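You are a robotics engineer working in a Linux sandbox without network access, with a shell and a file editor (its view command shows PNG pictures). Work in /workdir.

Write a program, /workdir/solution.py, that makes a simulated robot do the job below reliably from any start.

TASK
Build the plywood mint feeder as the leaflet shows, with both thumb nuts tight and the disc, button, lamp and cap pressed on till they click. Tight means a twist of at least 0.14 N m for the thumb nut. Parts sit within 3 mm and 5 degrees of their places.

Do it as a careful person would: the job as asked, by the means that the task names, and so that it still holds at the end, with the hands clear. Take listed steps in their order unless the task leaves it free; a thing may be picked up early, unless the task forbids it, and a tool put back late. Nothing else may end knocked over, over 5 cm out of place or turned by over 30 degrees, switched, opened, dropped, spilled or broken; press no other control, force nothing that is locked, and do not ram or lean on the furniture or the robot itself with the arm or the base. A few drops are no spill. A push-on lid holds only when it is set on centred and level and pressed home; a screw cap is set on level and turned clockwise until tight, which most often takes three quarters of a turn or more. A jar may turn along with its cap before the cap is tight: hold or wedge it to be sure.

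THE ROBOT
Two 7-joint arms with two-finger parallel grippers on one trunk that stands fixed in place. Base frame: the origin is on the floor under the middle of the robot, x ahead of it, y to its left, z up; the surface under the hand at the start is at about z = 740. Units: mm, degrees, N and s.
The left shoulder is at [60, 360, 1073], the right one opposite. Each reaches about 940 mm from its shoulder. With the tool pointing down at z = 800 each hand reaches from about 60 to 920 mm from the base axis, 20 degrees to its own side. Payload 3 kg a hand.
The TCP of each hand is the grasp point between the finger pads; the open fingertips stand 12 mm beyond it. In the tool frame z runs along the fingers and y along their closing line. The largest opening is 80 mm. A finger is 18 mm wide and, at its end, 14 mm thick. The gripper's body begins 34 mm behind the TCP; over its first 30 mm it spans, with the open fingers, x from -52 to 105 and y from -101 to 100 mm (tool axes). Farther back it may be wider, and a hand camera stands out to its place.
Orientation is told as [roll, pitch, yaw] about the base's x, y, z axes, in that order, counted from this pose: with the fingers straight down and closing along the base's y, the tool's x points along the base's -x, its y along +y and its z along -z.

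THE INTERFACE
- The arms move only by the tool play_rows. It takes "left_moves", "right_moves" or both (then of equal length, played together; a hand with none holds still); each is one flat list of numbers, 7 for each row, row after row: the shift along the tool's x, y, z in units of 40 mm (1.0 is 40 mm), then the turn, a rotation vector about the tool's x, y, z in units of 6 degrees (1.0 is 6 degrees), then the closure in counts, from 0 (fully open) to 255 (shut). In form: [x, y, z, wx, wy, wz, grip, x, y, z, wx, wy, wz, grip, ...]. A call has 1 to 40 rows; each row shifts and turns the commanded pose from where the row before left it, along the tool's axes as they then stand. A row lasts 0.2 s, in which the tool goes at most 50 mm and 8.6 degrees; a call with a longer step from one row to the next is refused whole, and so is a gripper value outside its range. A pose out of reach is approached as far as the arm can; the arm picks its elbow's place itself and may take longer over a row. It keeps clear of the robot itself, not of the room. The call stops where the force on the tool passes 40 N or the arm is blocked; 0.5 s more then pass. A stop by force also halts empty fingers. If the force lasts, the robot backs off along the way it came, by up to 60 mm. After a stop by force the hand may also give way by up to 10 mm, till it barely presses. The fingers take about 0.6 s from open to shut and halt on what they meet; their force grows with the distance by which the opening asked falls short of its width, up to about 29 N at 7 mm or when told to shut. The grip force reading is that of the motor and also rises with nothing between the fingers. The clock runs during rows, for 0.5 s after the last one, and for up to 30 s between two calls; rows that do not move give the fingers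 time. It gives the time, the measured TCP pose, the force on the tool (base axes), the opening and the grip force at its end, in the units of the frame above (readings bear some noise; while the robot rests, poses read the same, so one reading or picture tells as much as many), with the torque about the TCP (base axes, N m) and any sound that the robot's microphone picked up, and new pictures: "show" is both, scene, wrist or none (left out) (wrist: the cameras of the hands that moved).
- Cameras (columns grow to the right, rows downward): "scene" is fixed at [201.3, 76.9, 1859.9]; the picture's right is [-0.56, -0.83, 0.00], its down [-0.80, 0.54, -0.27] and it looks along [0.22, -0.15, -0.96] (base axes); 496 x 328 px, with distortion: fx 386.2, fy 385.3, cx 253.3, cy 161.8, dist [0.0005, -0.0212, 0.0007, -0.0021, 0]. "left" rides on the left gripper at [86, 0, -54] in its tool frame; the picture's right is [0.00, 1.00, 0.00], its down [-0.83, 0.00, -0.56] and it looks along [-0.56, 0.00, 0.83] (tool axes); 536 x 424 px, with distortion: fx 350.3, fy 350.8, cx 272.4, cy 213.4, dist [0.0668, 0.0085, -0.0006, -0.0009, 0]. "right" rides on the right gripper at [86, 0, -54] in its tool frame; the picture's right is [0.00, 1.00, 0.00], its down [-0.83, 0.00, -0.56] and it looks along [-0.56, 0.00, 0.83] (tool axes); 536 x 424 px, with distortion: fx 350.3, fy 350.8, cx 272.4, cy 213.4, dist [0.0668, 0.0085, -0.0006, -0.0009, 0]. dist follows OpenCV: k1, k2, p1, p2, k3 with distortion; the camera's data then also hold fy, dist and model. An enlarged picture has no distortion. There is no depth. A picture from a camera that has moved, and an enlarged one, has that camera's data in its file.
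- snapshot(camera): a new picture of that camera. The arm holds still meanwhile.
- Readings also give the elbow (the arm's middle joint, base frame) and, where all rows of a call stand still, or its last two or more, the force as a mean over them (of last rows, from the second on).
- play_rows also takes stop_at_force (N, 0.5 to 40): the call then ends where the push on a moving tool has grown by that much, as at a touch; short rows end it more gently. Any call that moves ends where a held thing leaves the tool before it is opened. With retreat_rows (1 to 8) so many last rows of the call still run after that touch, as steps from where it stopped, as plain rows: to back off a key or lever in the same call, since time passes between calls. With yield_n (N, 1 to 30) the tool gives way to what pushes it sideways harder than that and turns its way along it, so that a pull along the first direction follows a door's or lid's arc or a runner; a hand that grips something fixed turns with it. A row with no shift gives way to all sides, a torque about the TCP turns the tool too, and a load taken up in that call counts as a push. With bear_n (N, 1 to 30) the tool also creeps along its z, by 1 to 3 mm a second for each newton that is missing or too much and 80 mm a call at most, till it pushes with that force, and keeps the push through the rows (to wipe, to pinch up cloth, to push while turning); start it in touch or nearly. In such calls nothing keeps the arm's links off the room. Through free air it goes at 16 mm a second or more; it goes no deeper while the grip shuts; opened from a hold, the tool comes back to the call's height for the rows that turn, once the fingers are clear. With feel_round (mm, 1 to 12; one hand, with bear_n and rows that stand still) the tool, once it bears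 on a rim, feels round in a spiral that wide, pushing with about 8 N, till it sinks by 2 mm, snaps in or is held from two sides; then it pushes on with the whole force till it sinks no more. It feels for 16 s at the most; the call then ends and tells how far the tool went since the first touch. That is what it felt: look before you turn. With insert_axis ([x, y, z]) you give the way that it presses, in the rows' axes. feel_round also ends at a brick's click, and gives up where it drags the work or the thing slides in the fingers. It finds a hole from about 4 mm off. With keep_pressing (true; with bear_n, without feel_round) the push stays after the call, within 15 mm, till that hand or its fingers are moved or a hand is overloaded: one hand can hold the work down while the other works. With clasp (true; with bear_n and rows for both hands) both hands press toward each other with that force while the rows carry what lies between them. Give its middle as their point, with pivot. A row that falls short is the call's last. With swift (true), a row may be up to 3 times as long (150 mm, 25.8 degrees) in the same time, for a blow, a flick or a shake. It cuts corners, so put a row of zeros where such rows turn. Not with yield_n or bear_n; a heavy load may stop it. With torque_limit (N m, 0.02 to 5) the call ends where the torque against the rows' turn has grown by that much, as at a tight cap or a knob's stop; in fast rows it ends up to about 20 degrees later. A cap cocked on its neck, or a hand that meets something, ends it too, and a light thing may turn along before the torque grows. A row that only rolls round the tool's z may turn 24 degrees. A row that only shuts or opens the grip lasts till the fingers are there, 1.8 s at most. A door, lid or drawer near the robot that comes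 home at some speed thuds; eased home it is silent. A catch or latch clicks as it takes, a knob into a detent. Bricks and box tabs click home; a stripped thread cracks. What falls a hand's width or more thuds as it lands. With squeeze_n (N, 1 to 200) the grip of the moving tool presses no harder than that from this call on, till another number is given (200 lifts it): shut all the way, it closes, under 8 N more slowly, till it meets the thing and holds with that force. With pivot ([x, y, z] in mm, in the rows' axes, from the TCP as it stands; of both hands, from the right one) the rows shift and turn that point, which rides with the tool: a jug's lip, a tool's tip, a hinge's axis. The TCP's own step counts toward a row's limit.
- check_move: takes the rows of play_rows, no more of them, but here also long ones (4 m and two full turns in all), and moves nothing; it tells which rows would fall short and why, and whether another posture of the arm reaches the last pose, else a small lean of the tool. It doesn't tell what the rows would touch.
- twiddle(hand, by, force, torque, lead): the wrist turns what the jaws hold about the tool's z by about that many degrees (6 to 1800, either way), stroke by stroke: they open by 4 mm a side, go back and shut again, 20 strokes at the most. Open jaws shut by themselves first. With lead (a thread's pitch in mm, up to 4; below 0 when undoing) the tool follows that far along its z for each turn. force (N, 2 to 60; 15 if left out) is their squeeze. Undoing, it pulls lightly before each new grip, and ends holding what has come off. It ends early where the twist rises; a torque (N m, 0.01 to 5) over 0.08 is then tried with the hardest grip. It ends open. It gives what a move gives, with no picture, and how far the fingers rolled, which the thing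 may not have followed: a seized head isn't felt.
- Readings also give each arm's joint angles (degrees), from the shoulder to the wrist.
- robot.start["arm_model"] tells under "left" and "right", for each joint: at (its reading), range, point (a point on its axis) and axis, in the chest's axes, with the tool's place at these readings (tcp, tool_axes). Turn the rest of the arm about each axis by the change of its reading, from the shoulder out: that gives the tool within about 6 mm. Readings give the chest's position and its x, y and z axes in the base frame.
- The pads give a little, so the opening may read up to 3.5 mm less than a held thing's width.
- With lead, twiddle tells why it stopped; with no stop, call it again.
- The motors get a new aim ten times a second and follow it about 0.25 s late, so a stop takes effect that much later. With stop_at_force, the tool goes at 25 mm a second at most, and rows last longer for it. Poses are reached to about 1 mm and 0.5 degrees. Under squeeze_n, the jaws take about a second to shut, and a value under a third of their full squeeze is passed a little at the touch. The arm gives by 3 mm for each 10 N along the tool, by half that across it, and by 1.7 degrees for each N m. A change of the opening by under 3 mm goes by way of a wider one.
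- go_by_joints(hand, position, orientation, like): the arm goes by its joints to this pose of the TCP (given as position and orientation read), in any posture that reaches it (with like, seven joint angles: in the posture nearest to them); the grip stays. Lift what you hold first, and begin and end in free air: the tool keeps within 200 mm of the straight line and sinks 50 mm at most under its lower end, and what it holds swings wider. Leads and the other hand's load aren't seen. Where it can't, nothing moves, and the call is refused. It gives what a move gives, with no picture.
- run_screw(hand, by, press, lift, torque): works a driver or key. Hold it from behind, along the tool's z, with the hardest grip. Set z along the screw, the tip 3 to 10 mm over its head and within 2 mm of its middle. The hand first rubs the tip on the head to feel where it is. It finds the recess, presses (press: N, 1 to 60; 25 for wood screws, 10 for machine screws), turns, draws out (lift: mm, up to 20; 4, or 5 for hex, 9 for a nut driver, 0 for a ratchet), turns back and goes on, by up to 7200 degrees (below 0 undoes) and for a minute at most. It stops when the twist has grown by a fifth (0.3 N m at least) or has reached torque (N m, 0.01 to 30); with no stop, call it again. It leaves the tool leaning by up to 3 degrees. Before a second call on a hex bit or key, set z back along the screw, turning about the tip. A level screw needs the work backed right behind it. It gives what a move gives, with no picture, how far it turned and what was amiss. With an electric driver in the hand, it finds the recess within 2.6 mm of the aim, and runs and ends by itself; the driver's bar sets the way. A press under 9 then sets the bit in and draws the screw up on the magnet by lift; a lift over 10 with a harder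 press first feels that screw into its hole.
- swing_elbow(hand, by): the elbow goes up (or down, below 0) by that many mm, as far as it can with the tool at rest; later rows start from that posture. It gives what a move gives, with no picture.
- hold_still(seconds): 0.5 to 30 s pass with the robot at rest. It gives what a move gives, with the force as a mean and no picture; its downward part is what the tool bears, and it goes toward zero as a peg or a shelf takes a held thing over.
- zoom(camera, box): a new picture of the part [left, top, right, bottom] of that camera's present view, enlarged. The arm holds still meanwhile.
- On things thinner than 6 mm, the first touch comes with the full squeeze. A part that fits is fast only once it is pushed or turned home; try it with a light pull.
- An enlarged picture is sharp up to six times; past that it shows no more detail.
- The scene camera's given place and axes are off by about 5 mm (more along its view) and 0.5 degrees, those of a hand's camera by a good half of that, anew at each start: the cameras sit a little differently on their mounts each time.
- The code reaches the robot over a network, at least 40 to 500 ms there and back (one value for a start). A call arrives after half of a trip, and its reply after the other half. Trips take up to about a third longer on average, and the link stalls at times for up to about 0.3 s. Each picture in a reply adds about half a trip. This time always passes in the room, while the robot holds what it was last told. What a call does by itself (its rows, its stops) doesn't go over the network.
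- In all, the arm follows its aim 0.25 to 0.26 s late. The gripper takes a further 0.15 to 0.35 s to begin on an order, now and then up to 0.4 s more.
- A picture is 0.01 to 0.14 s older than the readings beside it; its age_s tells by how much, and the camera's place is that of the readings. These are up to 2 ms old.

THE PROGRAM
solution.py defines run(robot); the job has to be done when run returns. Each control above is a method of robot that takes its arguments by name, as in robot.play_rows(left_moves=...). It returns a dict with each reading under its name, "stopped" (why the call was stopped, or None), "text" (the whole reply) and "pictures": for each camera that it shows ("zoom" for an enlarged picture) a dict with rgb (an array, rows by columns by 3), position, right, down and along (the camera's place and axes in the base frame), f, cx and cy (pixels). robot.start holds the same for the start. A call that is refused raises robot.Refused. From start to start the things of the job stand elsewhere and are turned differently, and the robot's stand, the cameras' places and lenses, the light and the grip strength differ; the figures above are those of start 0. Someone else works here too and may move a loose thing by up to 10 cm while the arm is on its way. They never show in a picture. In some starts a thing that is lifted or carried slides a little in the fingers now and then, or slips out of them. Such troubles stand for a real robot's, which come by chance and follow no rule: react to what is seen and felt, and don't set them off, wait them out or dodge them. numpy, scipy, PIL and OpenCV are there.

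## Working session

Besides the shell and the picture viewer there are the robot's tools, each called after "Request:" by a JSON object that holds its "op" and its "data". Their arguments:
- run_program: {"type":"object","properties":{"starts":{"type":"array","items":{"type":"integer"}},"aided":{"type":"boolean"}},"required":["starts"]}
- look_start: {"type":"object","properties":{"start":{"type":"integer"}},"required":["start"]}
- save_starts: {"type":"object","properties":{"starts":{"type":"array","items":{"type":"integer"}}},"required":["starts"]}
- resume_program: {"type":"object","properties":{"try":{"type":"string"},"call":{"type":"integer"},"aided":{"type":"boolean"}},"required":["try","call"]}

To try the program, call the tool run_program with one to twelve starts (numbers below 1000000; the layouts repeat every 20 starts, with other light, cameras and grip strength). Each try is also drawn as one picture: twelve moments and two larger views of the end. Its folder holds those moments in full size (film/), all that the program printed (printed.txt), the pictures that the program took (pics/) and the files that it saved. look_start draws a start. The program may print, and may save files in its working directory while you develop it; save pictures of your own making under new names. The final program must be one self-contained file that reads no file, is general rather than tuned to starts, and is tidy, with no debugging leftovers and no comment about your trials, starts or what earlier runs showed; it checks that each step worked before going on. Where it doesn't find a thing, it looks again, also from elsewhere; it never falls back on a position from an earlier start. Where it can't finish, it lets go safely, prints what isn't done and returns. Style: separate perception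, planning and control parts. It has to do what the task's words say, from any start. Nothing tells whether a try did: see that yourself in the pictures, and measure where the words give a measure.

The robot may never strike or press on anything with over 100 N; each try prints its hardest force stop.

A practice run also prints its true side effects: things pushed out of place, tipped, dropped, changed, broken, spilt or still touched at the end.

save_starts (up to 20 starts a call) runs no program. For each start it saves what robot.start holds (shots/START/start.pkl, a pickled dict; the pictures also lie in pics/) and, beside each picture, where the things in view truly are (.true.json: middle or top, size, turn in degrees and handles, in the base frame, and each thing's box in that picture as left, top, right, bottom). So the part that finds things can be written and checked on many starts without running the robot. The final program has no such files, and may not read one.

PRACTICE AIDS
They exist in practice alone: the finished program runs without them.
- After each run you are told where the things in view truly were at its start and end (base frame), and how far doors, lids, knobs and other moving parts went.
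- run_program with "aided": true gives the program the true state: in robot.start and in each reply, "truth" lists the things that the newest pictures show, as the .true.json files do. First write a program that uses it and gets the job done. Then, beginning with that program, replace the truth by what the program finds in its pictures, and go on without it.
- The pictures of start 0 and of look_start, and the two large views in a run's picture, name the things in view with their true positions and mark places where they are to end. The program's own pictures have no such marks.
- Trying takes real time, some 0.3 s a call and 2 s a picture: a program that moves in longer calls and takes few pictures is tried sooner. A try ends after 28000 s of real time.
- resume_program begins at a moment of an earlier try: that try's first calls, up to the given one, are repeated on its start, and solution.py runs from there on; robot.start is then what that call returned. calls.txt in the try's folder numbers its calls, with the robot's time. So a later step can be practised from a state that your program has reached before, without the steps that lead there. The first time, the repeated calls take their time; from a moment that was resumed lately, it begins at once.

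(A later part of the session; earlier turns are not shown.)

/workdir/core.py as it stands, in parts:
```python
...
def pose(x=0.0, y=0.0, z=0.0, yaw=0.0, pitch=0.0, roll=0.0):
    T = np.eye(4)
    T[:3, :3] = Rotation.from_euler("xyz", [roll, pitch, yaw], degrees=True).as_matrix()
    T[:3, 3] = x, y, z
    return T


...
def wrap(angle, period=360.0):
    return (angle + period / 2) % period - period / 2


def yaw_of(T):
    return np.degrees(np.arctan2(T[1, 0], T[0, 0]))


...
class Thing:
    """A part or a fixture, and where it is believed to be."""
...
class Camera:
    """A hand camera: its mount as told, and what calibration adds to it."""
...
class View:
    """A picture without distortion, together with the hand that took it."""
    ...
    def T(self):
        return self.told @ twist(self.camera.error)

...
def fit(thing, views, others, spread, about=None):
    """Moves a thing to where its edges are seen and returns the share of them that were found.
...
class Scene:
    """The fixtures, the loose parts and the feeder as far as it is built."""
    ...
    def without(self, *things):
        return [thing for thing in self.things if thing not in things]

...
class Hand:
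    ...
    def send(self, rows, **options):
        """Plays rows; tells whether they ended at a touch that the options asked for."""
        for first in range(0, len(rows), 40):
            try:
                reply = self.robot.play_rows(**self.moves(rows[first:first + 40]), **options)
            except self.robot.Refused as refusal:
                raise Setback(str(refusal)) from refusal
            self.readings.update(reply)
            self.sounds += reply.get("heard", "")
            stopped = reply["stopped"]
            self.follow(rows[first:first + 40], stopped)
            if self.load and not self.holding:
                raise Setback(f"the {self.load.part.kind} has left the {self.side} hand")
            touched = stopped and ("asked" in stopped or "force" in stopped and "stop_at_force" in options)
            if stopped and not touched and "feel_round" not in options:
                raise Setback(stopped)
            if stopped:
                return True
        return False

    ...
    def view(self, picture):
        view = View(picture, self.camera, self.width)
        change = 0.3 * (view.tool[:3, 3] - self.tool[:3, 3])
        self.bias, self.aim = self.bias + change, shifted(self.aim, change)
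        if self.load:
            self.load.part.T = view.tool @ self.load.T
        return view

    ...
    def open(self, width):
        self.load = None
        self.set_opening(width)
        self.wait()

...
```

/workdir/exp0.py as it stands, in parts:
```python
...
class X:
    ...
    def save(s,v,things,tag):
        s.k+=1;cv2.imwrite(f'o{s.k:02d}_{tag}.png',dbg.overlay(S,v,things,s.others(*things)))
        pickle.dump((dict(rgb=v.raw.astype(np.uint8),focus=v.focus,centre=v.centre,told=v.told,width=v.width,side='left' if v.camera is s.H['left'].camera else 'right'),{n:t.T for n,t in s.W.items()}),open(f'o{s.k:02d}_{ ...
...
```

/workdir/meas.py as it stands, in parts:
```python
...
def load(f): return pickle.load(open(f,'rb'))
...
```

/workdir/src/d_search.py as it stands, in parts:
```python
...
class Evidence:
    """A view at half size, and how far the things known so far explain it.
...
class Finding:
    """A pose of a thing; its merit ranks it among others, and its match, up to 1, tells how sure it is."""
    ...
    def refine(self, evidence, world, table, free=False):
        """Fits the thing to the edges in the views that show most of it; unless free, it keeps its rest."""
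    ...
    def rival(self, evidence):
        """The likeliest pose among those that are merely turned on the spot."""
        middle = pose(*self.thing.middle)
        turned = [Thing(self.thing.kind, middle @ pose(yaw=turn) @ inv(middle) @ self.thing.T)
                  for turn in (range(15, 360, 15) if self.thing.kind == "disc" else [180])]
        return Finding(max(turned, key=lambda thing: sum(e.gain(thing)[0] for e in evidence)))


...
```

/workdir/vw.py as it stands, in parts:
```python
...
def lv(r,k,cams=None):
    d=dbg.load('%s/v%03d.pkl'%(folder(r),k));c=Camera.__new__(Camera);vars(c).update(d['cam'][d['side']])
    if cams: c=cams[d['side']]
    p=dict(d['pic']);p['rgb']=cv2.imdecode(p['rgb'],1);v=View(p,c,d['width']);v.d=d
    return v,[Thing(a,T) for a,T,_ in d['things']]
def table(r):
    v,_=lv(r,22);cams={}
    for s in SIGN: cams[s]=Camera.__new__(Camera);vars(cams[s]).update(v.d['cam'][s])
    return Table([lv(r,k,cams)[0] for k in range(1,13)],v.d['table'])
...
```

View /workdir/runs/041_start184/film.png

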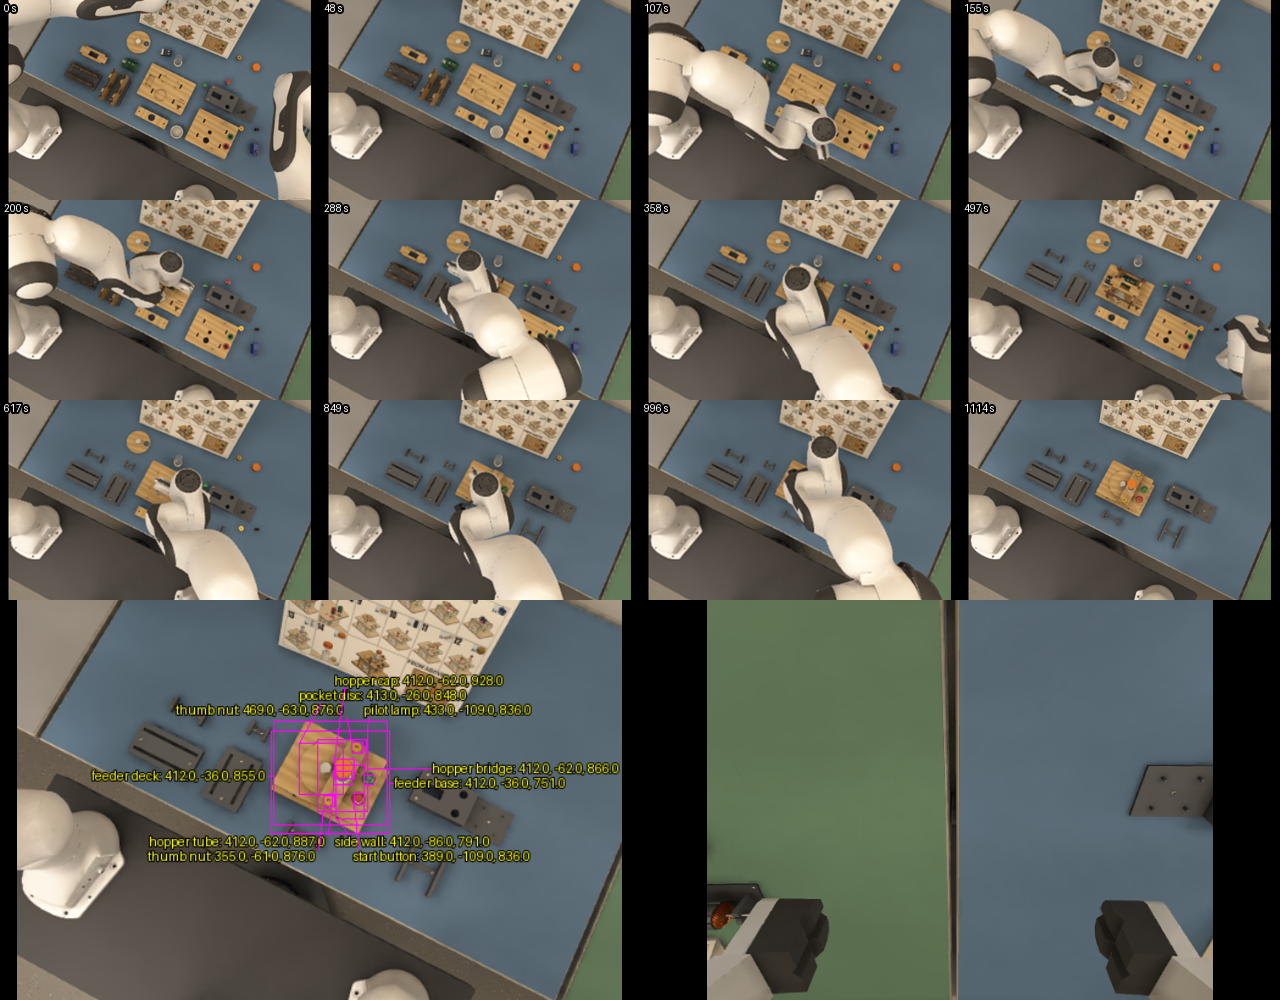

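View /workdir/runs/041_start188/film.png

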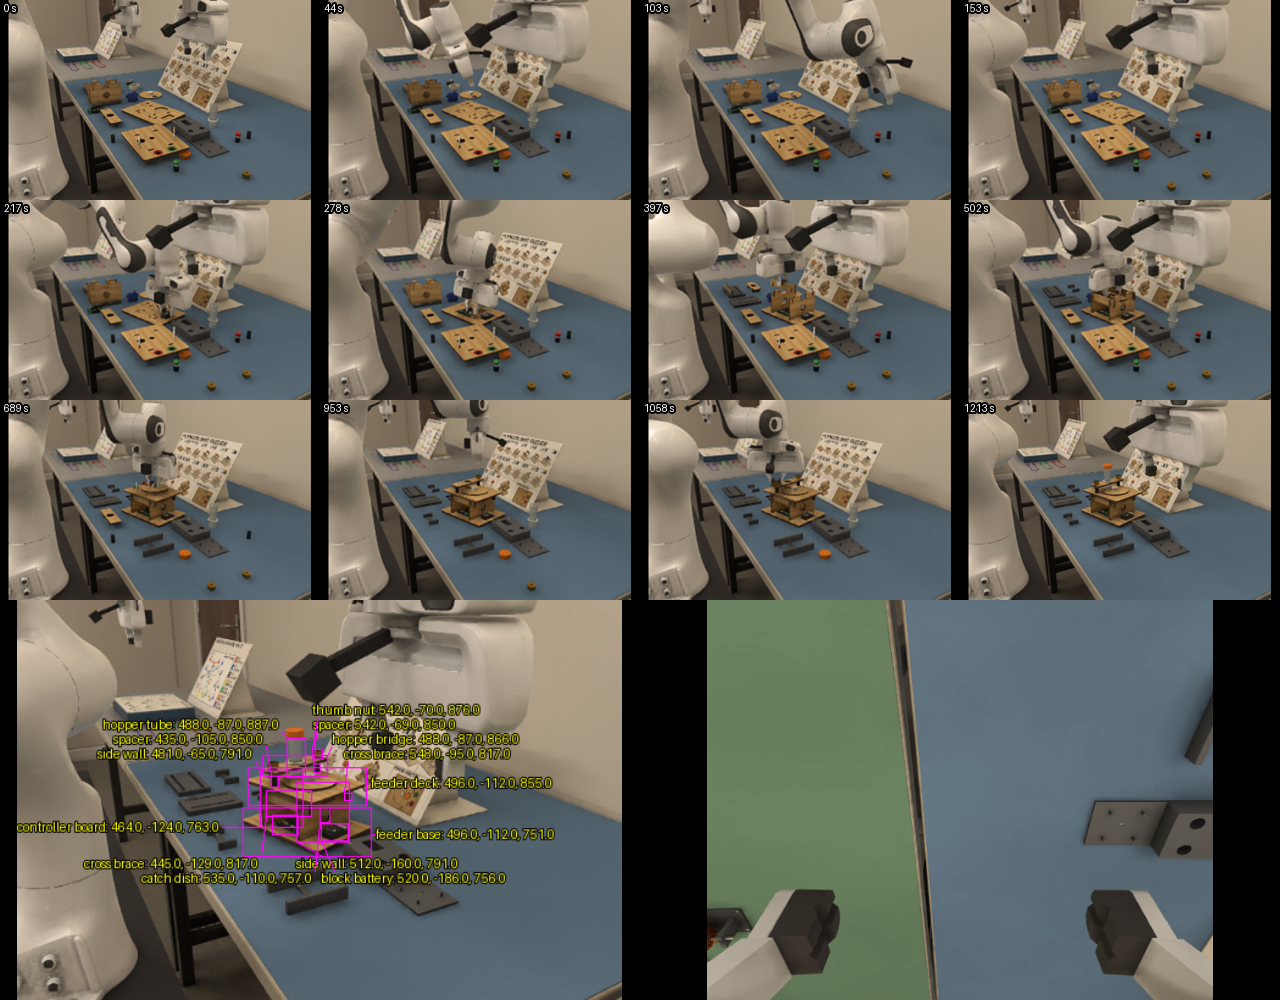

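```bash
cd /workdir; ls runs/041_start184/pics | grep png | tr '\n' ' '; echo; awk '$2>640 && $2<800' runs/041_start184/calls.txt | grep -n -E "snap|zoom" | tr '\n' ';'; echo; grep -n "def sight_fitted" -A22 src/e_scene.py; grep -n "def sight_held" -A28 src/e_scene.py; grep -n "def insert" -A62 src/g_control.py; grep -n "^ROUND" src/*.py; sed -n 180,215p src/b_models.py
```

```text
000_left.png 000_right.png 000_scene.png 001_left.png 001_right.png 002_left.png 002_right.png 003_left.png 003_right.png 005_left.png 005_right.png 006_left.png 006_right.png 008_left.png 008_right.png 012_left.png 015_left.png 017_left.png 020_left.png 024_right.png 027_right.png 029_right.png 032_right.png 038_left.png 045_zoom.png 046_left.png 053_left.png 058_left.png 067_zoom.png 068_left.png 083_left.png 086_left.png 095_zoom.png 096_left.png 110_left.png 114_left.png 123_left.png 124_left.png 130_left.png 135_right.png 142_right.png 143_right.png 153_right.png 154_right.png 170_right.png 173_right.png 181_right.png 182_right.png 190_right.png 193_right.png 200_right.png 201_right.png 207_right.png 212_left.png 218_zoom.png 219_left.png 227_left.png 231_right.png 239_zoom.png 248_right.png 259_right.png 261_right.png 263_right.png 266_right.png 269_right.png 281_right.png 283_right.png 285_right.png 287_right.png 291_right.png 297_zoom.png 298_right.png 307_right.png 310_right.png 316_right.png 317_right.png 322_right.png 325_right.png 331_right.png 336_right.png 343_zoom.png 344_right.png 352_right.png 355_right.png 361_zoom.png 362_right.png 370_right.png 374_left.png 380_zoom.png 381_left.png 389_left.png 393_right.png 399_zoom.png 400_right.png 406_right.png 410_right.png 417_zoom.png 418_right.png 429_right.png 434_left.png 441_zoom.png 442_left.png 447_left.png 452_right.png 458_zoom.png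 459_right.png 497_right.png 501_right.png 509_zoom.png 517_right.png 524_zoom.png 525_right.png 561_right.png 564_right.png 573_zoom.png 574_right.png 581_right.png 584_right.png 591_zoom.png 592_right.png 600_right.png 
2:321 640.7 s zoom;3:322 641.0 s snapshot;10:329 651.7 s snapshot;14:333 662.9 s snapshot;20:339 674.4 s zoom;21:340 675.1 s snapshot;28:347 685.2 s snapshot;32:351 696.0 s snapshot;38:357 708.8 s zoom;39:358 709.0 s snapshot;45:364 720.0 s snapshot;48:367 725.1 s snapshot;55:374 741.5 s zoom;56:375 742.0 s snapshot;67:386 758.0 s snapshot;71:390 770.1 s snapshot;78:397 783.2 s zoom;79:398 783.5 s snapshot;84:403 792.2 s snapshot;
168:    def sight_fitted(self, part, view):
169-        """Whether a part that has just been fitted shows within the tolerance of its place."""
170-        seen = Thing(part.kind, part.T)
171-        quality = fit(seen, [view], self.without(part), (1, 1, 1, 1, 1, 1))
172-        off = untwist(inv(part.T) @ seen.T)
173-        part.T = self.level(part, seen.T if quality > SURE else part.T)
174-        return quality > 0.4 and norm(off[:3]) < 3 and norm(off[3:]) < 4
175-
176-    def mark_bumps(self, tool, width):
177-        """Notes that something unknown lies under one of the fingertips."""
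178-        self.things += [Thing("bump", tool @ pose(0, sign * (width / 2 + 7), 12)) for sign in (-1, 1)]
179-
180-    def forget_bumps(self):
181-        self.things = self.without(*self.of("bump"))
182-
183-    def sketch(self, views):
184-        """Finds the largest things roughly, as far as cameras allow that are not yet calibrated."""
185-        evidence = [Evidence(view, [], self.table) for view in views]
186-        for kind in ("leaflet", "base", "deck"):
187-            found = find(kind, evidence, self.things, self.table)
188-            if found.gain > 0:
189-                self.add(found.thing, evidence)
190-
156:    def sight_held(self, part, view, doubtful):
157-        """Corrects the pose of a part in the hand, which may have slid, and tells how well it shows."""
158-        best, expected = 0.0, part.T
159-        for slid, spread in ((0, (1.2, 0.4, 0.15, 0.5, 0.6, 1)), (2, (1.2, 0.4, 4, 0.5, 3, 1)),
160-                             (10, (1.2, 0.4, 3, 0.5, 3, 1)), (0, (4, 0.5, 5, 1.5, 8, 3))):
161-            if best < (0.9 if doubtful or slid == 10 and part.T[2, 3] < expected[2, 3] - 4 else 0.78):
162-                seen = Thing(part.kind, shifted(expected, -slid * UP))
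163-                quality = fit(seen, [view], self.without(part), spread, view.tool)
164-                if quality > best + (0.03 if slid == 10 and part.T[2, 3] < expected[2, 3] - 4 else 0.1):
165-                    best, part.T = quality, seen.T
166-        return best
167-
168-    def sight_fitted(self, part, view):
169-        """Whether a part that has just been fitted shows within the tolerance of its place."""
170-        seen = Thing(part.kind, part.T)
171-        quality = fit(seen, [view], self.without(part), (1, 1, 1, 1, 1, 1))
172-        off = untwist(inv(part.T) @ seen.T)
173-        part.T = self.level(part, seen.T if quality > SURE else part.T)
174-        return quality > 0.4 and norm(off[:3]) < 3 and norm(off[3:]) < 4
175-
176-    def mark_bumps(self, tool, width):
177-        """Notes that something unknown lies under one of the fingertips."""
178-        self.things += [Thing("bump", tool @ pose(0, sign * (width / 2 + 7), 12)) for sign in (-1, 1)]
179-
180-    def forget_bumps(self):
181-        self.things = self.without(*self.of("bump"))
182-
183-    def sketch(self, views):
184-        """Finds the largest things roughly, as far as cameras allow that are not yet calibrated."""
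246:    def insert(self, seat, entry, pushes, click=False, ledge=None):
247-        """Lowers the held part onto a seat, by touch, and tells whether it has gone home.
248-
249-        A part that catches is lined up again.  After that it feels round for the hole if it may be pushed hard
250-        enough for that, and is otherwise tried a little to each side.
251-        """
252-        goal = seat @ inv(self.load.T)
253-        feeling = pushes[0] == FEELING
254-        self.sounds = ""
255-
256-        def gap():
257-            return self.tool[2, 3] - goal[2, 3]
258-
259-        def home():
260-            return "snap" in self.sounds if click else gap() < 1.2
261-
262-        def askew():
263-            points = apply(self.load.T, [(0, 0, 0)]) if self.load.part.kind in ROUND else self.load.cloud
264-            return norm((apply(self.tool, points) - apply(goal, points))[:, :2], axis=1).max()
265-
266-        def peck(level, aside):
267-            if not self.settle(shifted(goal, (level + 2.5) * UP + seat[:3, :2] @ aside), 0.5):
268-                self.rise(-gap() - 3, step=2, stop_at_force=4)
269-
270-        def push(force):
271-            if not home():
272-                self.rise(-max(gap(), 0) - 1.5 - 0.35 * force, step=2 if gap() > 4 else 1, stop_at_force=force)
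273-
274-        for aside in PECKS[:3] if feeling else PECKS:
275-            peck(entry, aside)
276-            if not entry - 1.6 < gap() < entry + 3 or feeling and askew() < 0.5:
277-                break
278-        for along in (0, 0.7, -0.7, 1.4, -1.4):
279-            if ledge and abs(gap() - ledge) < 3:
280-                peck(ledge + 0.5, (along, 0))
281-        for force in pushes:
282-            push(force)
283-            if feeling and force == FEELING and not home() and np.clip(0.45 * entry, 2.5, 4.5) < gap() < entry + 3:
284-                self.wait(2, bear_n=FEELING, feel_round=2.5)
285-                push(4)
286-        return home() if click else gap() < np.clip(0.45 * entry, 2.2, 4.5)
287-
288-    def screw(self, seat):
289-        """Spins the held nut down its stud, stroke by stroke, and tightens it; tells whether it is tight."""
290-        def rolls(angle, count):
291-            return [[0, 0, 0, 0, 0, angle / 6, self.closure]] * int(np.clip(count, 0, 40))
292-
293-        def regrip(stroke):
294-            self.set_opening(self.load.width + 8.5)
295-            rows = rolls(0, 1) + self.rows([pose(*axis, heading(self.aim, self.side)[0]) @ DOWN])
296-            rows += rolls(-24, (stroke - self.roll_left) // 24)
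297-            self.closure = 255
298-            self.send(rows + rolls(0, 1) + [[0, 0, 0.02, 0, 0, 0, 255]])
299-
300-        def tighten(rows, limit):
301-            at_rest = [self.wait() or self.reading("moment")[2] for _ in range(4)]
302-            return self.send(rows, torque_limit=limit - float(np.clip(np.mean(at_rest), -0.04, 0.07)))
303-
304-        axis = np.r_[apply(self.tool, self.load.T[:3, 3])[:2], seat[2, 3] + 18.5]
305-        self.send(rolls(-24, (170 - self.roll_left) // 24))
306-        for limit in TWISTS:
307-            for _ in range(13):
308-                if self.send(rolls(24, (self.roll_left - 20) // 24), torque_limit=0.08):
src/b_models.py:148:ROUND = ("dish", "button", "lamp", "spacer", "nut", "tube", "cap")


class Step:
    """A step of the leaflet.

    The part has its seat on the base and is located by its mate.  It goes in by the depth called entry, on the
    way perhaps past a ledge, is pushed with the given forces if it has to be, and ends at rest, with a click or
    screwed down.
    """

    def __init__(self, kind, seat, mate, entry, end="rest", pushes=(8, 12), ledge=None):
        self.kind, self.seat, self.mate = kind, pose(*seat), mate
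        self.entry, self.end, self.pushes, self.ledge = entry, end, pushes, ledge
        self.turns = range(0, 360, 30 if kind in ROUND else 180 if kind in TWO_FOLD else 360)


STEPS = [
    Step("dish", (-10, -36, 7), "base", 5),
    Step("battery", (-78, 0, 7), "base", 5),
    Step("board", (0, 34, 17), "base", 5),
    *[Step("wall", (x, 0, 3.5), "base", 9) for x in (50, -50)],
    *[Step("brace", (0, y, 61.5), "base", 30, pushes=(6, 8), ledge=15) for y in (54, -54)],
    Step("plate", (0, 0, 73.5), "base", 18),
    Step("servo", (0, 0, 53), "plate", 27, pushes=(6, 8)),
    Step("deck", (0, 0, 91.7), "base", 6),
    Step("button", (73, -22, 79.8), "deck", 18, "click", (6, 8)),
    Step("lamp", (73, 22, 79.8), "deck", 18, "click", (6, 8)),
    Step("disc", (-10, 0, 98.5), "servo", 8, "click", (8, 14, 20)),
    *[Step("spacer", (x, y, 97.7), "deck", 39) for x, y in STUDS],
    Step("bridge", (26, 0, 122.5), "deck", 14),
    *[Step("nut", (x, y, 128.5), "deck", 9, "screw", (8,)) for x, y in STUDS],
    Step("tube", (26, 0, 104), "bridge", 25, pushes=(6, 8)),
    Step("cap", (26, 0, 181), "tube", 10, "click", (8, 14, 20)),
]
# How far above its seat a nut rests on the start of its thread.
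THREAD = 4.8
```

```bash
cd /workdir; python3 - <<'E'
from PIL import Image,ImageDraw
n=['374_left','380_zoom','381_left','389_left','400_right','406_right','418_right','429_right','442_left']
W=Image.new('RGB',(536*3,424*3))
for i,k in enumerate(n):
    im=Image.open(f'runs/041_start184/pics/{k}.png').convert('RGB').resize((536,424));ImageDraw.Draw(im).text((5,5),k,fill='yellow');W.paste(im,(536*(i%3),424*(i//3)))
W.save('v/d184.png')
E
sed -n 365,432p runs/041_start184/calls.txt | tr '\n' ';' | sed 's/play_rows/pr/g'
```

```text
365 720.7 s check_move;366 725.0 s pr;367 725.1 s snapshot;368 727.5 s pr;369 728.3 s pr;370 731.3 s pr;371 732.5 s pr;372 734.4 s pr;373 741.4 s pr;374 741.5 s zoom;375 742.0 s snapshot;376 743.6 s pr;377 744.4 s pr;378 745.2 s pr;379 746.7 s pr;380 747.5 s pr;381 748.4 s pr;382 749.2 s pr;383 754.7 s pr;384 756.1 s pr;385 757.9 s pr;386 758.0 s snapshot;387 764.2 s pr;388 764.3 s check_move;389 770.0 s pr;390 770.1 s snapshot;391 772.9 s pr;392 773.7 s pr;393 775.5 s pr;394 777.2 s pr;395 779.1 s pr;396 783.1 s pr;397 783.2 s zoom;398 783.5 s snapshot;399 786.0 s pr;400 789.1 s pr;401 790.3 s pr;402 792.1 s pr;403 792.2 s snapshot;404 798.8 s pr;405 799.0 s check_move;406 805.2 s pr;407 805.3 s snapshot;408 807.9 s pr;409 810.1 s pr;410 811.7 s pr;411 813.5 s pr;412 817.2 s pr;413 817.3 s zoom;414 817.5 s snapshot;415 820.2 s pr;416 821.0 s pr;417 821.8 s pr;418 823.6 s pr;419 825.6 s pr;420 830.2 s pr;421 832.8 s pr;422 837.7 s pr;423 840.7 s pr;424 845.8 s pr;425 848.6 s pr;426 853.4 s pr;427 856.2 s pr;428 861.0 s pr;429 863.8 s pr;430 868.2 s pr;431 871.1 s pr;432 875.7 s pr;
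```

View /workdir/v/d184.png

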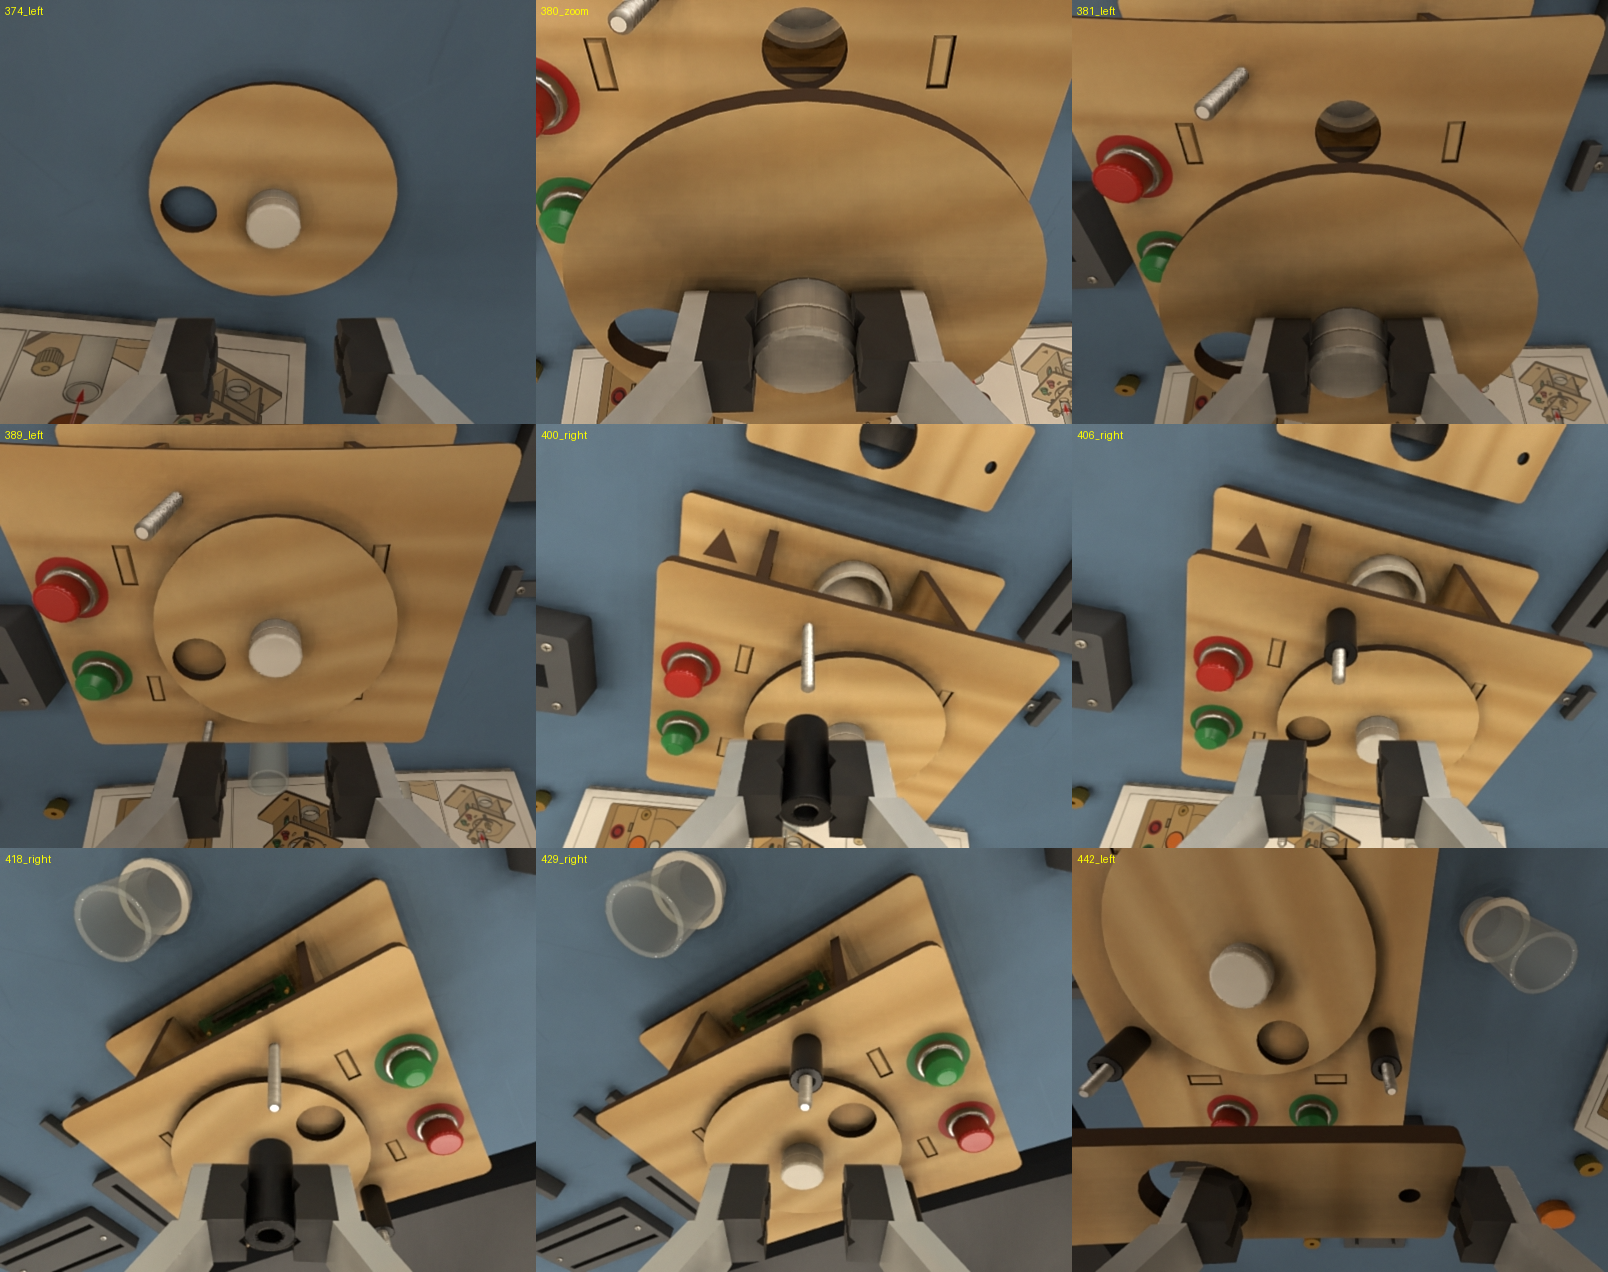

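```bash
cd /workdir; grep -n "def sight(" -A22 src/e_scene.py; grep -n "^def fit" -A48 src/*.py | cut -d- -f3- | cut -c1-130; sed -n 290,312p src/d_search.py; sed -n 342,360p src/d_search.py; cat vw.py | head -30; cat runs/041_start184/pics/374_left.json | cut -c1-700; ls runs/041_start188/pics | grep png | tail -32 | tr '\n' ' '; grep -n "^class View" -A32 src/c_perception.py; grep -n "^class Camera" -A22 src/c_perception.py
```

```text
100:    def sight(self, part, view, reach):
101-        """Corrects a loose part's pose if it shows where it was, or within some reach of there."""
102-        world = self.without(part)
103-        evidence = [Evidence(view, world, self.table)]
104-        best = Finding(Thing(part.kind, part.T)).refine(evidence, world, self.table)
105-        if best.edges < SURE:
106-            other = find(part.kind, evidence, world, self.table, part.middle, reach)
107-            best = other if other.merit > 1.3 * best.merit else best
108-        if best.edges < SURE and best.match < PLAUSIBLE:
109-            return False
110-        part.T = best.thing.T
111-        return True
112-
113-    def over_seat(self, part):
114-        """Poses at which a part that is due might have come to rest if it fell over its seat."""
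115-        step = self.due
116-        shifts = itertools.product((0, 12, 12j, -12, -12j), np.linspace(2, step.entry + 3, 2 + step.entry // 15))
117-        return [shifted(self.goal(step), (aside.real, aside.imag, z)) for aside, z in shifts if part.kind == step.kind]
118-
119-    def locate(self, part, views, near, leniency):
120-        """Looks for a part that may lie in any way, in views from several sides; tells whether it is found."""
121-        world = self.without(part)
122-        evidence = [Evidence(view, world, self.table, leniency) for view in views]
src/c_perception.py:179:def fit(thing, views, others, spread, about=None):
    """Moves a thing to where its edges are seen and returns the share of them that were found.

    The spread tells how far it may be off in the six directions of the frame called about.
    """
    spread = np.maximum(np.array(spread, float), 1e-3)
    about = frame(thing.T[:3, 3], np.eye(3)) if about is None else about
    local = inv(about) @ thing.T
    lever = np.r_[1, 1, 1, np.radians([thing.radius + norm(local[:3, 3])] * 3)]
    chance = np.random.default_rng(0)
    x, quality = np.zeros(6), 0.0
    doubt = min(2.5 * norm(spread * lever), 30.0)

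    def placed(v):
        return about @ twist(v) @ local

    for reach in [r for r in (doubt, doubt / 2, doubt / 5) if r > 1.2] + [1.2, 0.6]:
        thing.T = placed(x)
        sets = [e for e in (Edges(view, thing, others, reach) for view in views) if len(e.points) > 4]
        if not sets:
            return 0.0
        slopes = [np.stack([e.offsets(placed(x + 0.01 * d)) * 100 for d in np.eye(6)], 1) for e in sets]
        step = np.zeros(6)
        for share in (1, 0.4, 0.15) if reach > 0.6 else ():
            tries = step + chance.normal(size=(700, 6)) * spread * share * min(1.2, 2 * reach / doubt)
            tries[0] = step
            merit = sum(e.support(tries @ J.T, reach * share / 8) for e, J in zip(sets, slopes))
            merit = merit / sum(e.weight.sum() for e in sets) - 0.006 * (((x + tries) / spread) ** 2).sum(1)
            step = tries[merit.argmax()]
        for window in (0.6, 0.4, 0.3):
            A, b = np.diag(spread ** -2), -x / spread ** 2
            found = 0.0
            for e, J in zip(sets, slopes):
                limit = np.maximum(window * e.scale, 1.5 + window)
                seen, clear = e.nearest(J @ step, limit)
                noise = np.maximum(0.05 * e.scale, 0.35)
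                w = e.weight * clear / (noise ** 2 + (seen - J @ step) ** 2) * min(0.3, 60 / len(J))
                A, b = A + J.T @ (J * w[:, None]), b + J.T @ (seen * w)
                found += e.weight @ (clear * (abs(seen - J @ step) < np.maximum(0.3 * e.scale, 1.0)))
            step = np.linalg.solve(A, b)
        x = x + step
        quality = found / sum(e.weight.sum() for e in sets)
    thing.T = placed(x)
    return quality


def calibrate(sightings, world):
    """Finds the cameras' errors together with the poses of level things that they saw from several sides.

    return shifted(level.T, (Thing(kind, T).cloud[:, 2].min() - level.cloud[:, 2].min()) * UP)


def variants(thing):
    """Poses that colours hardly tell from that of a thing: turned over, turned round, or lying level."""
    kind, middle = thing.kind, pose(*thing.middle)
    level = Thing(kind, settled(kind, thing.T))
    rise = thing.cloud[:, 2].max() - level.cloud[:, 2].max()
    poses = [shifted(level.T, share * rise * UP) for share in (0, 0.5, 1) if rise > 5]
    if kind == "disc":
        poses += [thing.T @ pose(yaw=turn) for turn in range(15, 360, 15)]
    if kind in ("cap", "nut") and abs(thing.T[2, 2]) > 0.9:
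        poses.append(middle @ pose(roll=180) @ inv(middle) @ thing.T)
    return [Thing(kind, T) for T in poses]


def same_pose(a, b):
    """Whether two poses of a thing are so alike that one edge fit serves for both."""
    return angle_between(a, b) < 25 and norm(a.T[:3, 3] - b.T[:3, 3]) < 4 + a.radius / 6


def floors(kind, upright, table):
    """The heights at which a thing rests on the table or on its stand."""
        sunk = max(0, table.height - thing.cloud[:, 2].min() - 2) if free else 0
        self.merit = self.gain / np.sqrt(covered) * (0.1 + self.edges) ** 2 * self.odds / (1 + sunk)
        self.match = self.edges * np.sqrt(np.clip(4 * self.gain / covered, 0, 1))
        return self

    def rival(self, evidence):
        """The likeliest pose among those that are merely turned on the spot."""
        middle = pose(*self.thing.middle)
        turned = [Thing(self.thing.kind, middle @ pose(yaw=turn) @ inv(middle) @ self.thing.T)
                  for turn in (range(15, 360, 15) if self.thing.kind == "disc" else [180])]
        return Finding(max(turned, key=lambda thing: sum(e.gain(thing)[0] for e in evidence)))


def search(kind, evidence, world, table, near, reach, height):
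    """The likeliest poses of a thing that rests on the table, on its stand, on a known thing or at a given height."""
    tops = {round(thing.T[2, 3] + solid.high) for thing in world if tilt_of(thing.T) < 3
            for solid in thing.solids if solid.at[2, 2] == 1} if kind not in FURNITURE and not height else ()
    ground = cKDTree(np.vstack([np.zeros((1, 3))] + [thing.cloud for thing in world]))
    found = []
# load a saved view: lv(run folder, k)
import os;os.environ['OMP_NUM_THREADS']=os.environ['OPENBLAS_NUM_THREADS']='1'
import core,dbg,sys,glob
from core import *
def folder(r):
    return r if '/' in r else glob.glob('/workdir/runs/%03d_start%s'%(int(r.split('_')[0]),r.split('_')[1]))[0]
def lv(r,k,cams=None):
    d=dbg.load('%s/v%03d.pkl'%(folder(r),k));c=Camera.__new__(Camera);vars(c).update(d['cam'][d['side']])
    if cams: c=cams[d['side']]
    p=dict(d['pic']);p['rgb']=cv2.imdecode(p['rgb'],1);v=View(p,c,d['width']);v.d=d
    return v,[Thing(a,T) for a,T,_ in d['things']]
def table(r):
    v,_=lv(r,22);cams={}
    for s in SIGN: cams[s]=Camera.__new__(Camera);vars(cams[s]).update(v.d['cam'][s])
    return Table([lv(r,k,cams)[0] for k in range(1,13)],v.d['table'])
if __name__=='__main__':
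    ims=[]
    for a in sys.argv[1:]:
        r,ks,*kind=a.split(':')
        for k in ks.split(','):
            v,W=lv(r,int(k));sel=[t for t in W if not kind or t.kind in kind[0].split(',')]
            if kind and '+' in kind[0]:
                t=min([t for t in W if t.kind==kind[0].split(',')[0]],key=lambda t:norm(t.middle-v.tool[:3,3]));print(k,fit(t,[v],[o for o in W if o is not t],(2,.5,2,1,3,2),v.tool),untwist(inv(v.tool)@t.T@DOWN))
            im=dbg.overlay(core,v,sel,W,k=1);cv2.putText(im,'%s v%s'%(r,k),(4,16),0,.55,(0,255,255),1);ims.append(im)
    dbg.sheet(ims,3 if len(ims)!=4 else 2,'/workdir/v/a.png')
{"position": [469.0, 143.8, 872.6], "right": [-0.2393, 0.971, 0.0028], "down": [0.8033, 0.1964, 0.5623], "along": [0.5454, 0.1368, -0.827], "f": 350.3, "cx": 272.4, "cy": 213.4, "fy": 350.8, "dist": [0.0668, 0.0085, -0.0006, -0.0009, 0], "model": "radial", "age_s": 0.046}
342_right.png 349_zoom.png 350_right.png 357_right.png 360_right.png 366_zoom.png 367_right.png 375_right.png 379_left.png 389_zoom.png 390_left.png 397_left.png 401_right.png 410_zoom.png 411_right.png 419_right.png 422_right.png 430_zoom.png 431_right.png 472_right.png 475_right.png 483_zoom.png 484_right.png 523_right.png 526_right.png 532_zoom.png 533_right.png 564_right.png 567_right.png 577_zoom.png 578_right.png 593_right.png 40:class View:
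41-    """A picture without distortion, together with the hand that took it."""
42-
43-    def __init__(self, picture, camera, width):
44-        self.camera, self.width = camera, width
45-        self.focus = np.array([picture["f"], picture.get("fy", picture["f"])])
46-        self.centre = np.array([picture["cx"], picture["cy"]])
47-        self.raw = np.float32(picture["rgb"])
48-        self.size = np.array(self.raw.shape[1::-1])
49-        if "dist" in picture:
50-            dist, corner = np.array(picture["dist"]), norm(self.size / 2 / self.focus)
51-            given = np.vstack([np.c_[np.diag(self.focus), self.centre], UP])
52-            self.focus = self.focus * max(1, 1 + 0.8 * dist[0] * corner ** 2 + 0.8 * dist[1] * corner ** 4)
53-            wanted = np.vstack([np.c_[np.diag(self.focus), self.centre], UP])
54-            maps = cv2.initUndistortRectifyMap(given, dist, None, wanted, tuple(self.size), cv2.CV_32FC1)
55-            self.raw = cv2.remap(self.raw, *maps, cv2.INTER_CUBIC, borderMode=cv2.BORDER_REPLICATE)
56-        self.smooth = cv2.GaussianBlur(self.raw, (0, 0), 0.8)
57-        self.told = shifted(picture_pose(picture), -camera.offset)
58-        self.tool = self.told @ inv(camera.mount)
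59-
60-    @property
61-    def T(self):
62-        return self.told @ twist(self.camera.error)
63-
64-    def project(self, points):
65-        local = apply(inv(self.T), points)
66-        return local[..., :2] / np.maximum(local[..., 2:], 1e-3) * self.focus + self.centre
67-
68-    def rays(self, pixels):
69-        """Rays of unit depth."""
70-        return np.c_[(pixels - self.centre) / self.focus, np.ones(len(pixels))] @ self.T[:3, :3].T
71-
72-    def inside(self, pixels, margin=0.0):
27:class Camera:
28-    """A hand camera: its mount as told, and what calibration adds to it."""
29-
30-    def __init__(self, start, side):
31-        self.lens = start["pictures"][side]
32-        tool = tool_pose(start, side)
33-        seen = inv(tool) @ picture_pose(self.lens)
34-        self.mount = frame(MOUNT, seen[:3, :3])
35-        self.offset = tool[:3, :3] @ (seen[:3, 3] - self.mount[:3, 3])
36-        self.error = np.zeros(6)
37-        self.gain = np.ones(3)
38-
39-
40-class View:
41-    """A picture without distortion, together with the hand that took it."""
42-
43-    def __init__(self, picture, camera, width):
44-        self.camera, self.width = camera, width
45-        self.focus = np.array([picture["f"], picture.get("fy", picture["f"])])
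46-        self.centre = np.array([picture["cx"], picture["cy"]])
47-        self.raw = np.float32(picture["rgb"])
48-        self.size = np.array(self.raw.shape[1::-1])
49-        if "dist" in picture:
```

```bash
cd /workdir; sed -n 326,346p src/d_search.py; grep -n "rival" src/*.py | cut -c1-170
cat > t81.py <<'E'
from vw import *
import re,json,time
from PIL import Image
from multiprocessing import Pool
def old(sc,part,view):
    world=sc.without(part);ev=[Evidence(view,world,sc.table)]
    best=Finding(Thing(part.kind,part.T)).refine(ev,world,sc.table);return best,ev,world
def both(sc,part,view):
    a,ev,world=old(sc,part,view);ya,ea,ma=yaw_of(a.thing.T),a.edges,a.merit
    b=a.rival(ev).refine(ev,world,sc.table)
    return ya,ea,yaw_of(b.thing.T),b.edges,b.merit/ma
def job(a):
    f,k,y=a;r=os.path.dirname(f)
    try:
        v,W=lv(r,k);sc=Scene(table(r));sc.things=W
    except Exception as e: return None
    p=[t for t in W if t.kind=='disc'][0];T=p.T.copy();out=[]
    for d in (0,17):
        p.T=T@pose(yaw=wrap(y-yaw_of(T))+d);ya,ea,yb,eb,q=both(sc,p,v);out+=[wrap(ya-y),ea,wrap(yb-y),eb,q]
    return r[5:],out
if __name__=='__main__':
    J=[]
    for f in sorted(glob.glob('runs/03[469]_start*/log.txt')):
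        m=re.findall(r'sight\(disc.*?view(\d+), 110\) -> True \(\S+ \S+ \S+ y(\S+) ',open(f).read())
        if m: J.append((f,int(m[-1][0]),float(m[-1][1])))
    t=time.time();print(len(J))
    with Pool(2) as P:
        for o in P.imap(job,J):
            if o: print(o[0],' '.join('%6.2f'%x for x in o[1]),flush=True)
            if time.time()-t>70: break
E
timeout 100 python3 t81.py
```

```text
    def refine(self, evidence, world, table, free=False):
        """Fits the thing to the edges in the views that show most of it; unless free, it keeps its rest."""
        thing = self.thing
        views = [e.view for e in sorted(evidence, key=lambda e: -(e.outline(thing) & e.usable).sum())[:3]]
        loose, turn = 1.5 + thing.radius / 50, 1.5 + 100 / thing.radius
        levels = floors(thing.kind, thing.upright, table)
        if free:
            fit(thing, views, world, (loose, loose, loose, 1.5 * turn, 1.5 * turn, 1.5 * turn),
                frame(thing.middle, np.eye(3)))
            thing.T = plainest(thing)
        elif len(levels) > 1 and len(views) > 1 and thing.T[2, 3] < levels[1] + 1 and tilt_of(thing.T) < 0.1:
            fit(thing, views, world, (loose, loose, 8, 0, 0, turn))
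            thing.T[2, 3] = levels[abs(levels - thing.T[2, 3]).argmin()]
        self.edges = fit(thing, views, world, (loose, loose, 0, 0, 0, turn))
        self.gain, covered = sum(e.gain(thing) for e in evidence)
        covered += thing.bulk / 8
        sunk = max(0, table.height - thing.cloud[:, 2].min() - 2) if free else 0
        self.merit = self.gain / np.sqrt(covered) * (0.1 + self.edges) ** 2 * self.odds / (1 + sunk)
        self.match = self.edges * np.sqrt(np.clip(4 * self.gain / covered, 0, 1))
        return self

src/d_search.py:347:    def rival(self, evidence):
src/d_search.py:386:        best = max(best, best.rival(evidence).refine(evidence, world, table), key=lambda finding: finding.gain)
36
034_start139   0.05   0.87  15.38   0.74   0.71  16.83   0.73   0.07   0.87   1.45
034_start144   0.06   0.84  14.86   0.72   0.72  17.60   0.73   0.04   0.85   1.42
034_start146   0.07   0.88  15.31   0.74   0.68  16.49   0.73   0.07   0.87   1.46
034_start147  -0.03   0.90  15.04   0.75   0.68  18.06   0.75  -0.01   0.90   1.50
034_start148  -0.02   0.86 -14.16   0.72   0.69  17.43   0.71  -0.00   0.85   1.47
034_start149   0.03   0.88 -13.41   0.75   0.72  17.62   0.74   0.05   0.88   1.43
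034_start150   0.02   0.87  14.92   0.74   0.69  16.66   0.73   0.04   0.87   1.48
034_start151   0.00   0.87  15.60   0.73   0.69  16.43   0.73   0.00   0.87   1.45
034_start152   0.04   0.87  15.91   0.72   0.68  16.71   0.73   0.05   0.87   1.47
034_start153  -0.04   0.87  15.48   0.74   0.70  17.12   0.74  -0.00   0.86   1.41
034_start154  -0.04   0.90  15.49   0.75   0.68  19.28   0.75  -0.02   0.90   1.50
034_start155   0.04   0.87  15.71   0.74   0.70  17.26   0.74   0.06   0.88   1.47
036_start156   0.03   0.89  14.75   0.74   0.67  17.24   0.73   0.05   0.89   1.51
036_start157   0.01   0.88  15.73   0.74   0.69  16.99   0.74   0.03   0.88   1.46
036_start159  -0.04   0.89  15.41   0.74   0.68  16.59   0.75  -0.03   0.89   1.46
036_start160  -0.05   0.86  15.65   0.73   0.70  17.60   0.73   0.01   0.86   1.44
036_start161   0.03   0.91  17.26   0.78   0.71  19.19   0.78   0.12   0.92   1.45
036_start162  -0.04   0.88  14.91   0.74   0.69  16.81   0.73  -0.03   0.88   1.46
036_start163  -0.00   0.88  14.88   0.75   0.71  15.84   0.75  -0.00   0.87   1.38
036_start164   0.03   0.88  14.96   0.73   0.69  17.70   0.73   0.02   0.87   1.47
036_start165  -0.04   0.87  15.55   0.73   0.69  17.14   0.72  -0.01   0.86   1.46
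036_start166   0.03   0.87  15.41   0.73   0.70  17.46   0.74   0.03   0.87   1.45
036_start167  -0.00   0.86  14.04   0.73   0.70  15.88   0.73   0.03   0.86   1.44
036_start169   0.01   0.86 -14.52   0.73   0.72  16.42   0.72   0.00   0.86   1.42
039_start168   0.03   0.85 -14.74   0.71   0.69  16.57   0.70   0.03   0.85   1.50
039_start170  -0.01   0.92  14.51   0.77   0.68  17.42   0.77   0.03   0.92   1.48
039_start171   0.01   0.82  14.31   0.72   0.75  16.65   0.71   0.01   0.81   1.37
039_start172  -0.05   0.90  15.36   0.76   0.69  16.58   0.75  -0.03   0.90   1.48
039_start173   0.02   0.88  14.82   0.73   0.67  16.06   0.73   0.05   0.88   1.47
039_start174   0.01   0.91  14.95   0.78   0.70  17.30   0.78  -0.01   0.90   1.39
039_start175  -0.03   0.74  15.86   0.61   0.67  17.16   0.62   0.01   0.74   1.44
039_start176  -0.03   0.88  15.25   0.74   0.69  16.96   0.74  -0.05   0.87   1.45
039_start177   0.04   0.89  14.24   0.74   0.67  16.63   0.74   0.03   0.89   1.46
039_start179   0.04   0.88  16.21   0.74   0.68  18.58   0.74   0.05   0.88   1.47
039_start180   0.01   0.87  14.96   0.75   0.72  17.52   0.74  -0.00   0.87   1.45
039_start181   0.08   0.89  14.08   0.74   0.68  17.10   0.74   0.08   0.89   1.47
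```

```bash
cd /workdir; cat > t82.py <<'E'
from vw import *
import json
from PIL import Image
def pv(run,name):
    p=json.load(open(f'runs/{run}/pics/{name}.json'));p['rgb']=np.array(Image.open(f'runs/{run}/pics/{name}.png').convert('RGB'))
    v0,_=lv('39_171',22);c=Camera.__new__(Camera);vars(c).update(v0.d['cam'][name.split('_')[1]]);c.error=np.zeros(6);c.offset=np.zeros(3);c.gain=np.ones(3)
    return View(p,c,30.0)
if __name__=='__main__':
    for run,name,base in (('041_start188','375_right',(496,-112,740,108)),('041_start188','397_left',(496,-112,740,108)),('041_start184','389_left',(412,-36,740,-90.5))):
        v=pv(run,name);res=[]
        for d in range(-30,31,10):
            t=Thing('disc',pose(*base)@pose(-10,0,98.5,d));q=fit(t,[v],[],(2,2,1,.3,.3,4));res.append((round(q,2),round(float(wrap(yaw_of(t.T)-base[3])),1)))
        print(run,name,sorted(res)[::-1])
    ims=[Image.open(f'runs/041_start188/pics/{n}.png').convert('RGB').resize((536,424)) for n in ('375_right','397_left','523_right','593_right')]
    W=Image.new('RGB',(1072,848))
    for i,m in enumerate(ims): W.paste(m,(536*(i%2),424*(i//2)))
    W.save('v/d188.png')
E
timeout 60 python3 t82.py; grep -n "^SURE\|^PLAUSIBLE" src/*.py
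```

```text
041_start188 375_right [(np.float64(0.62), 0.1), (np.float64(0.61), 0.1), (np.float64(0.49), 30.4), (np.float64(0.45), 22.2), (np.float64(0.42), -29.5), (np.float64(0.41), -20.5), (np.float64(0.35), -4.5)]
041_start188 397_left [(np.float64(0.39), 0.9), (np.float64(0.38), 1.2), (np.float64(0.35), -8.4), (np.float64(0.35), -28.2), (np.float64(0.33), -19.8), (np.float64(0.31), 29.7), (np.float64(0.31), 20.3)]
041_start184 389_left [(np.float64(0.29), 16.9), (np.float64(0.28), 16.7), (np.float64(0.25), -10.7), (np.float64(0.23), -29.8), (np.float64(0.22), -21.3), (np.float64(0.21), 25.8), (np.float64(0.2), -0.1)]
src/e_scene.py:7:SURE = 0.5
src/e_scene.py:8:PLAUSIBLE = 0.28
```

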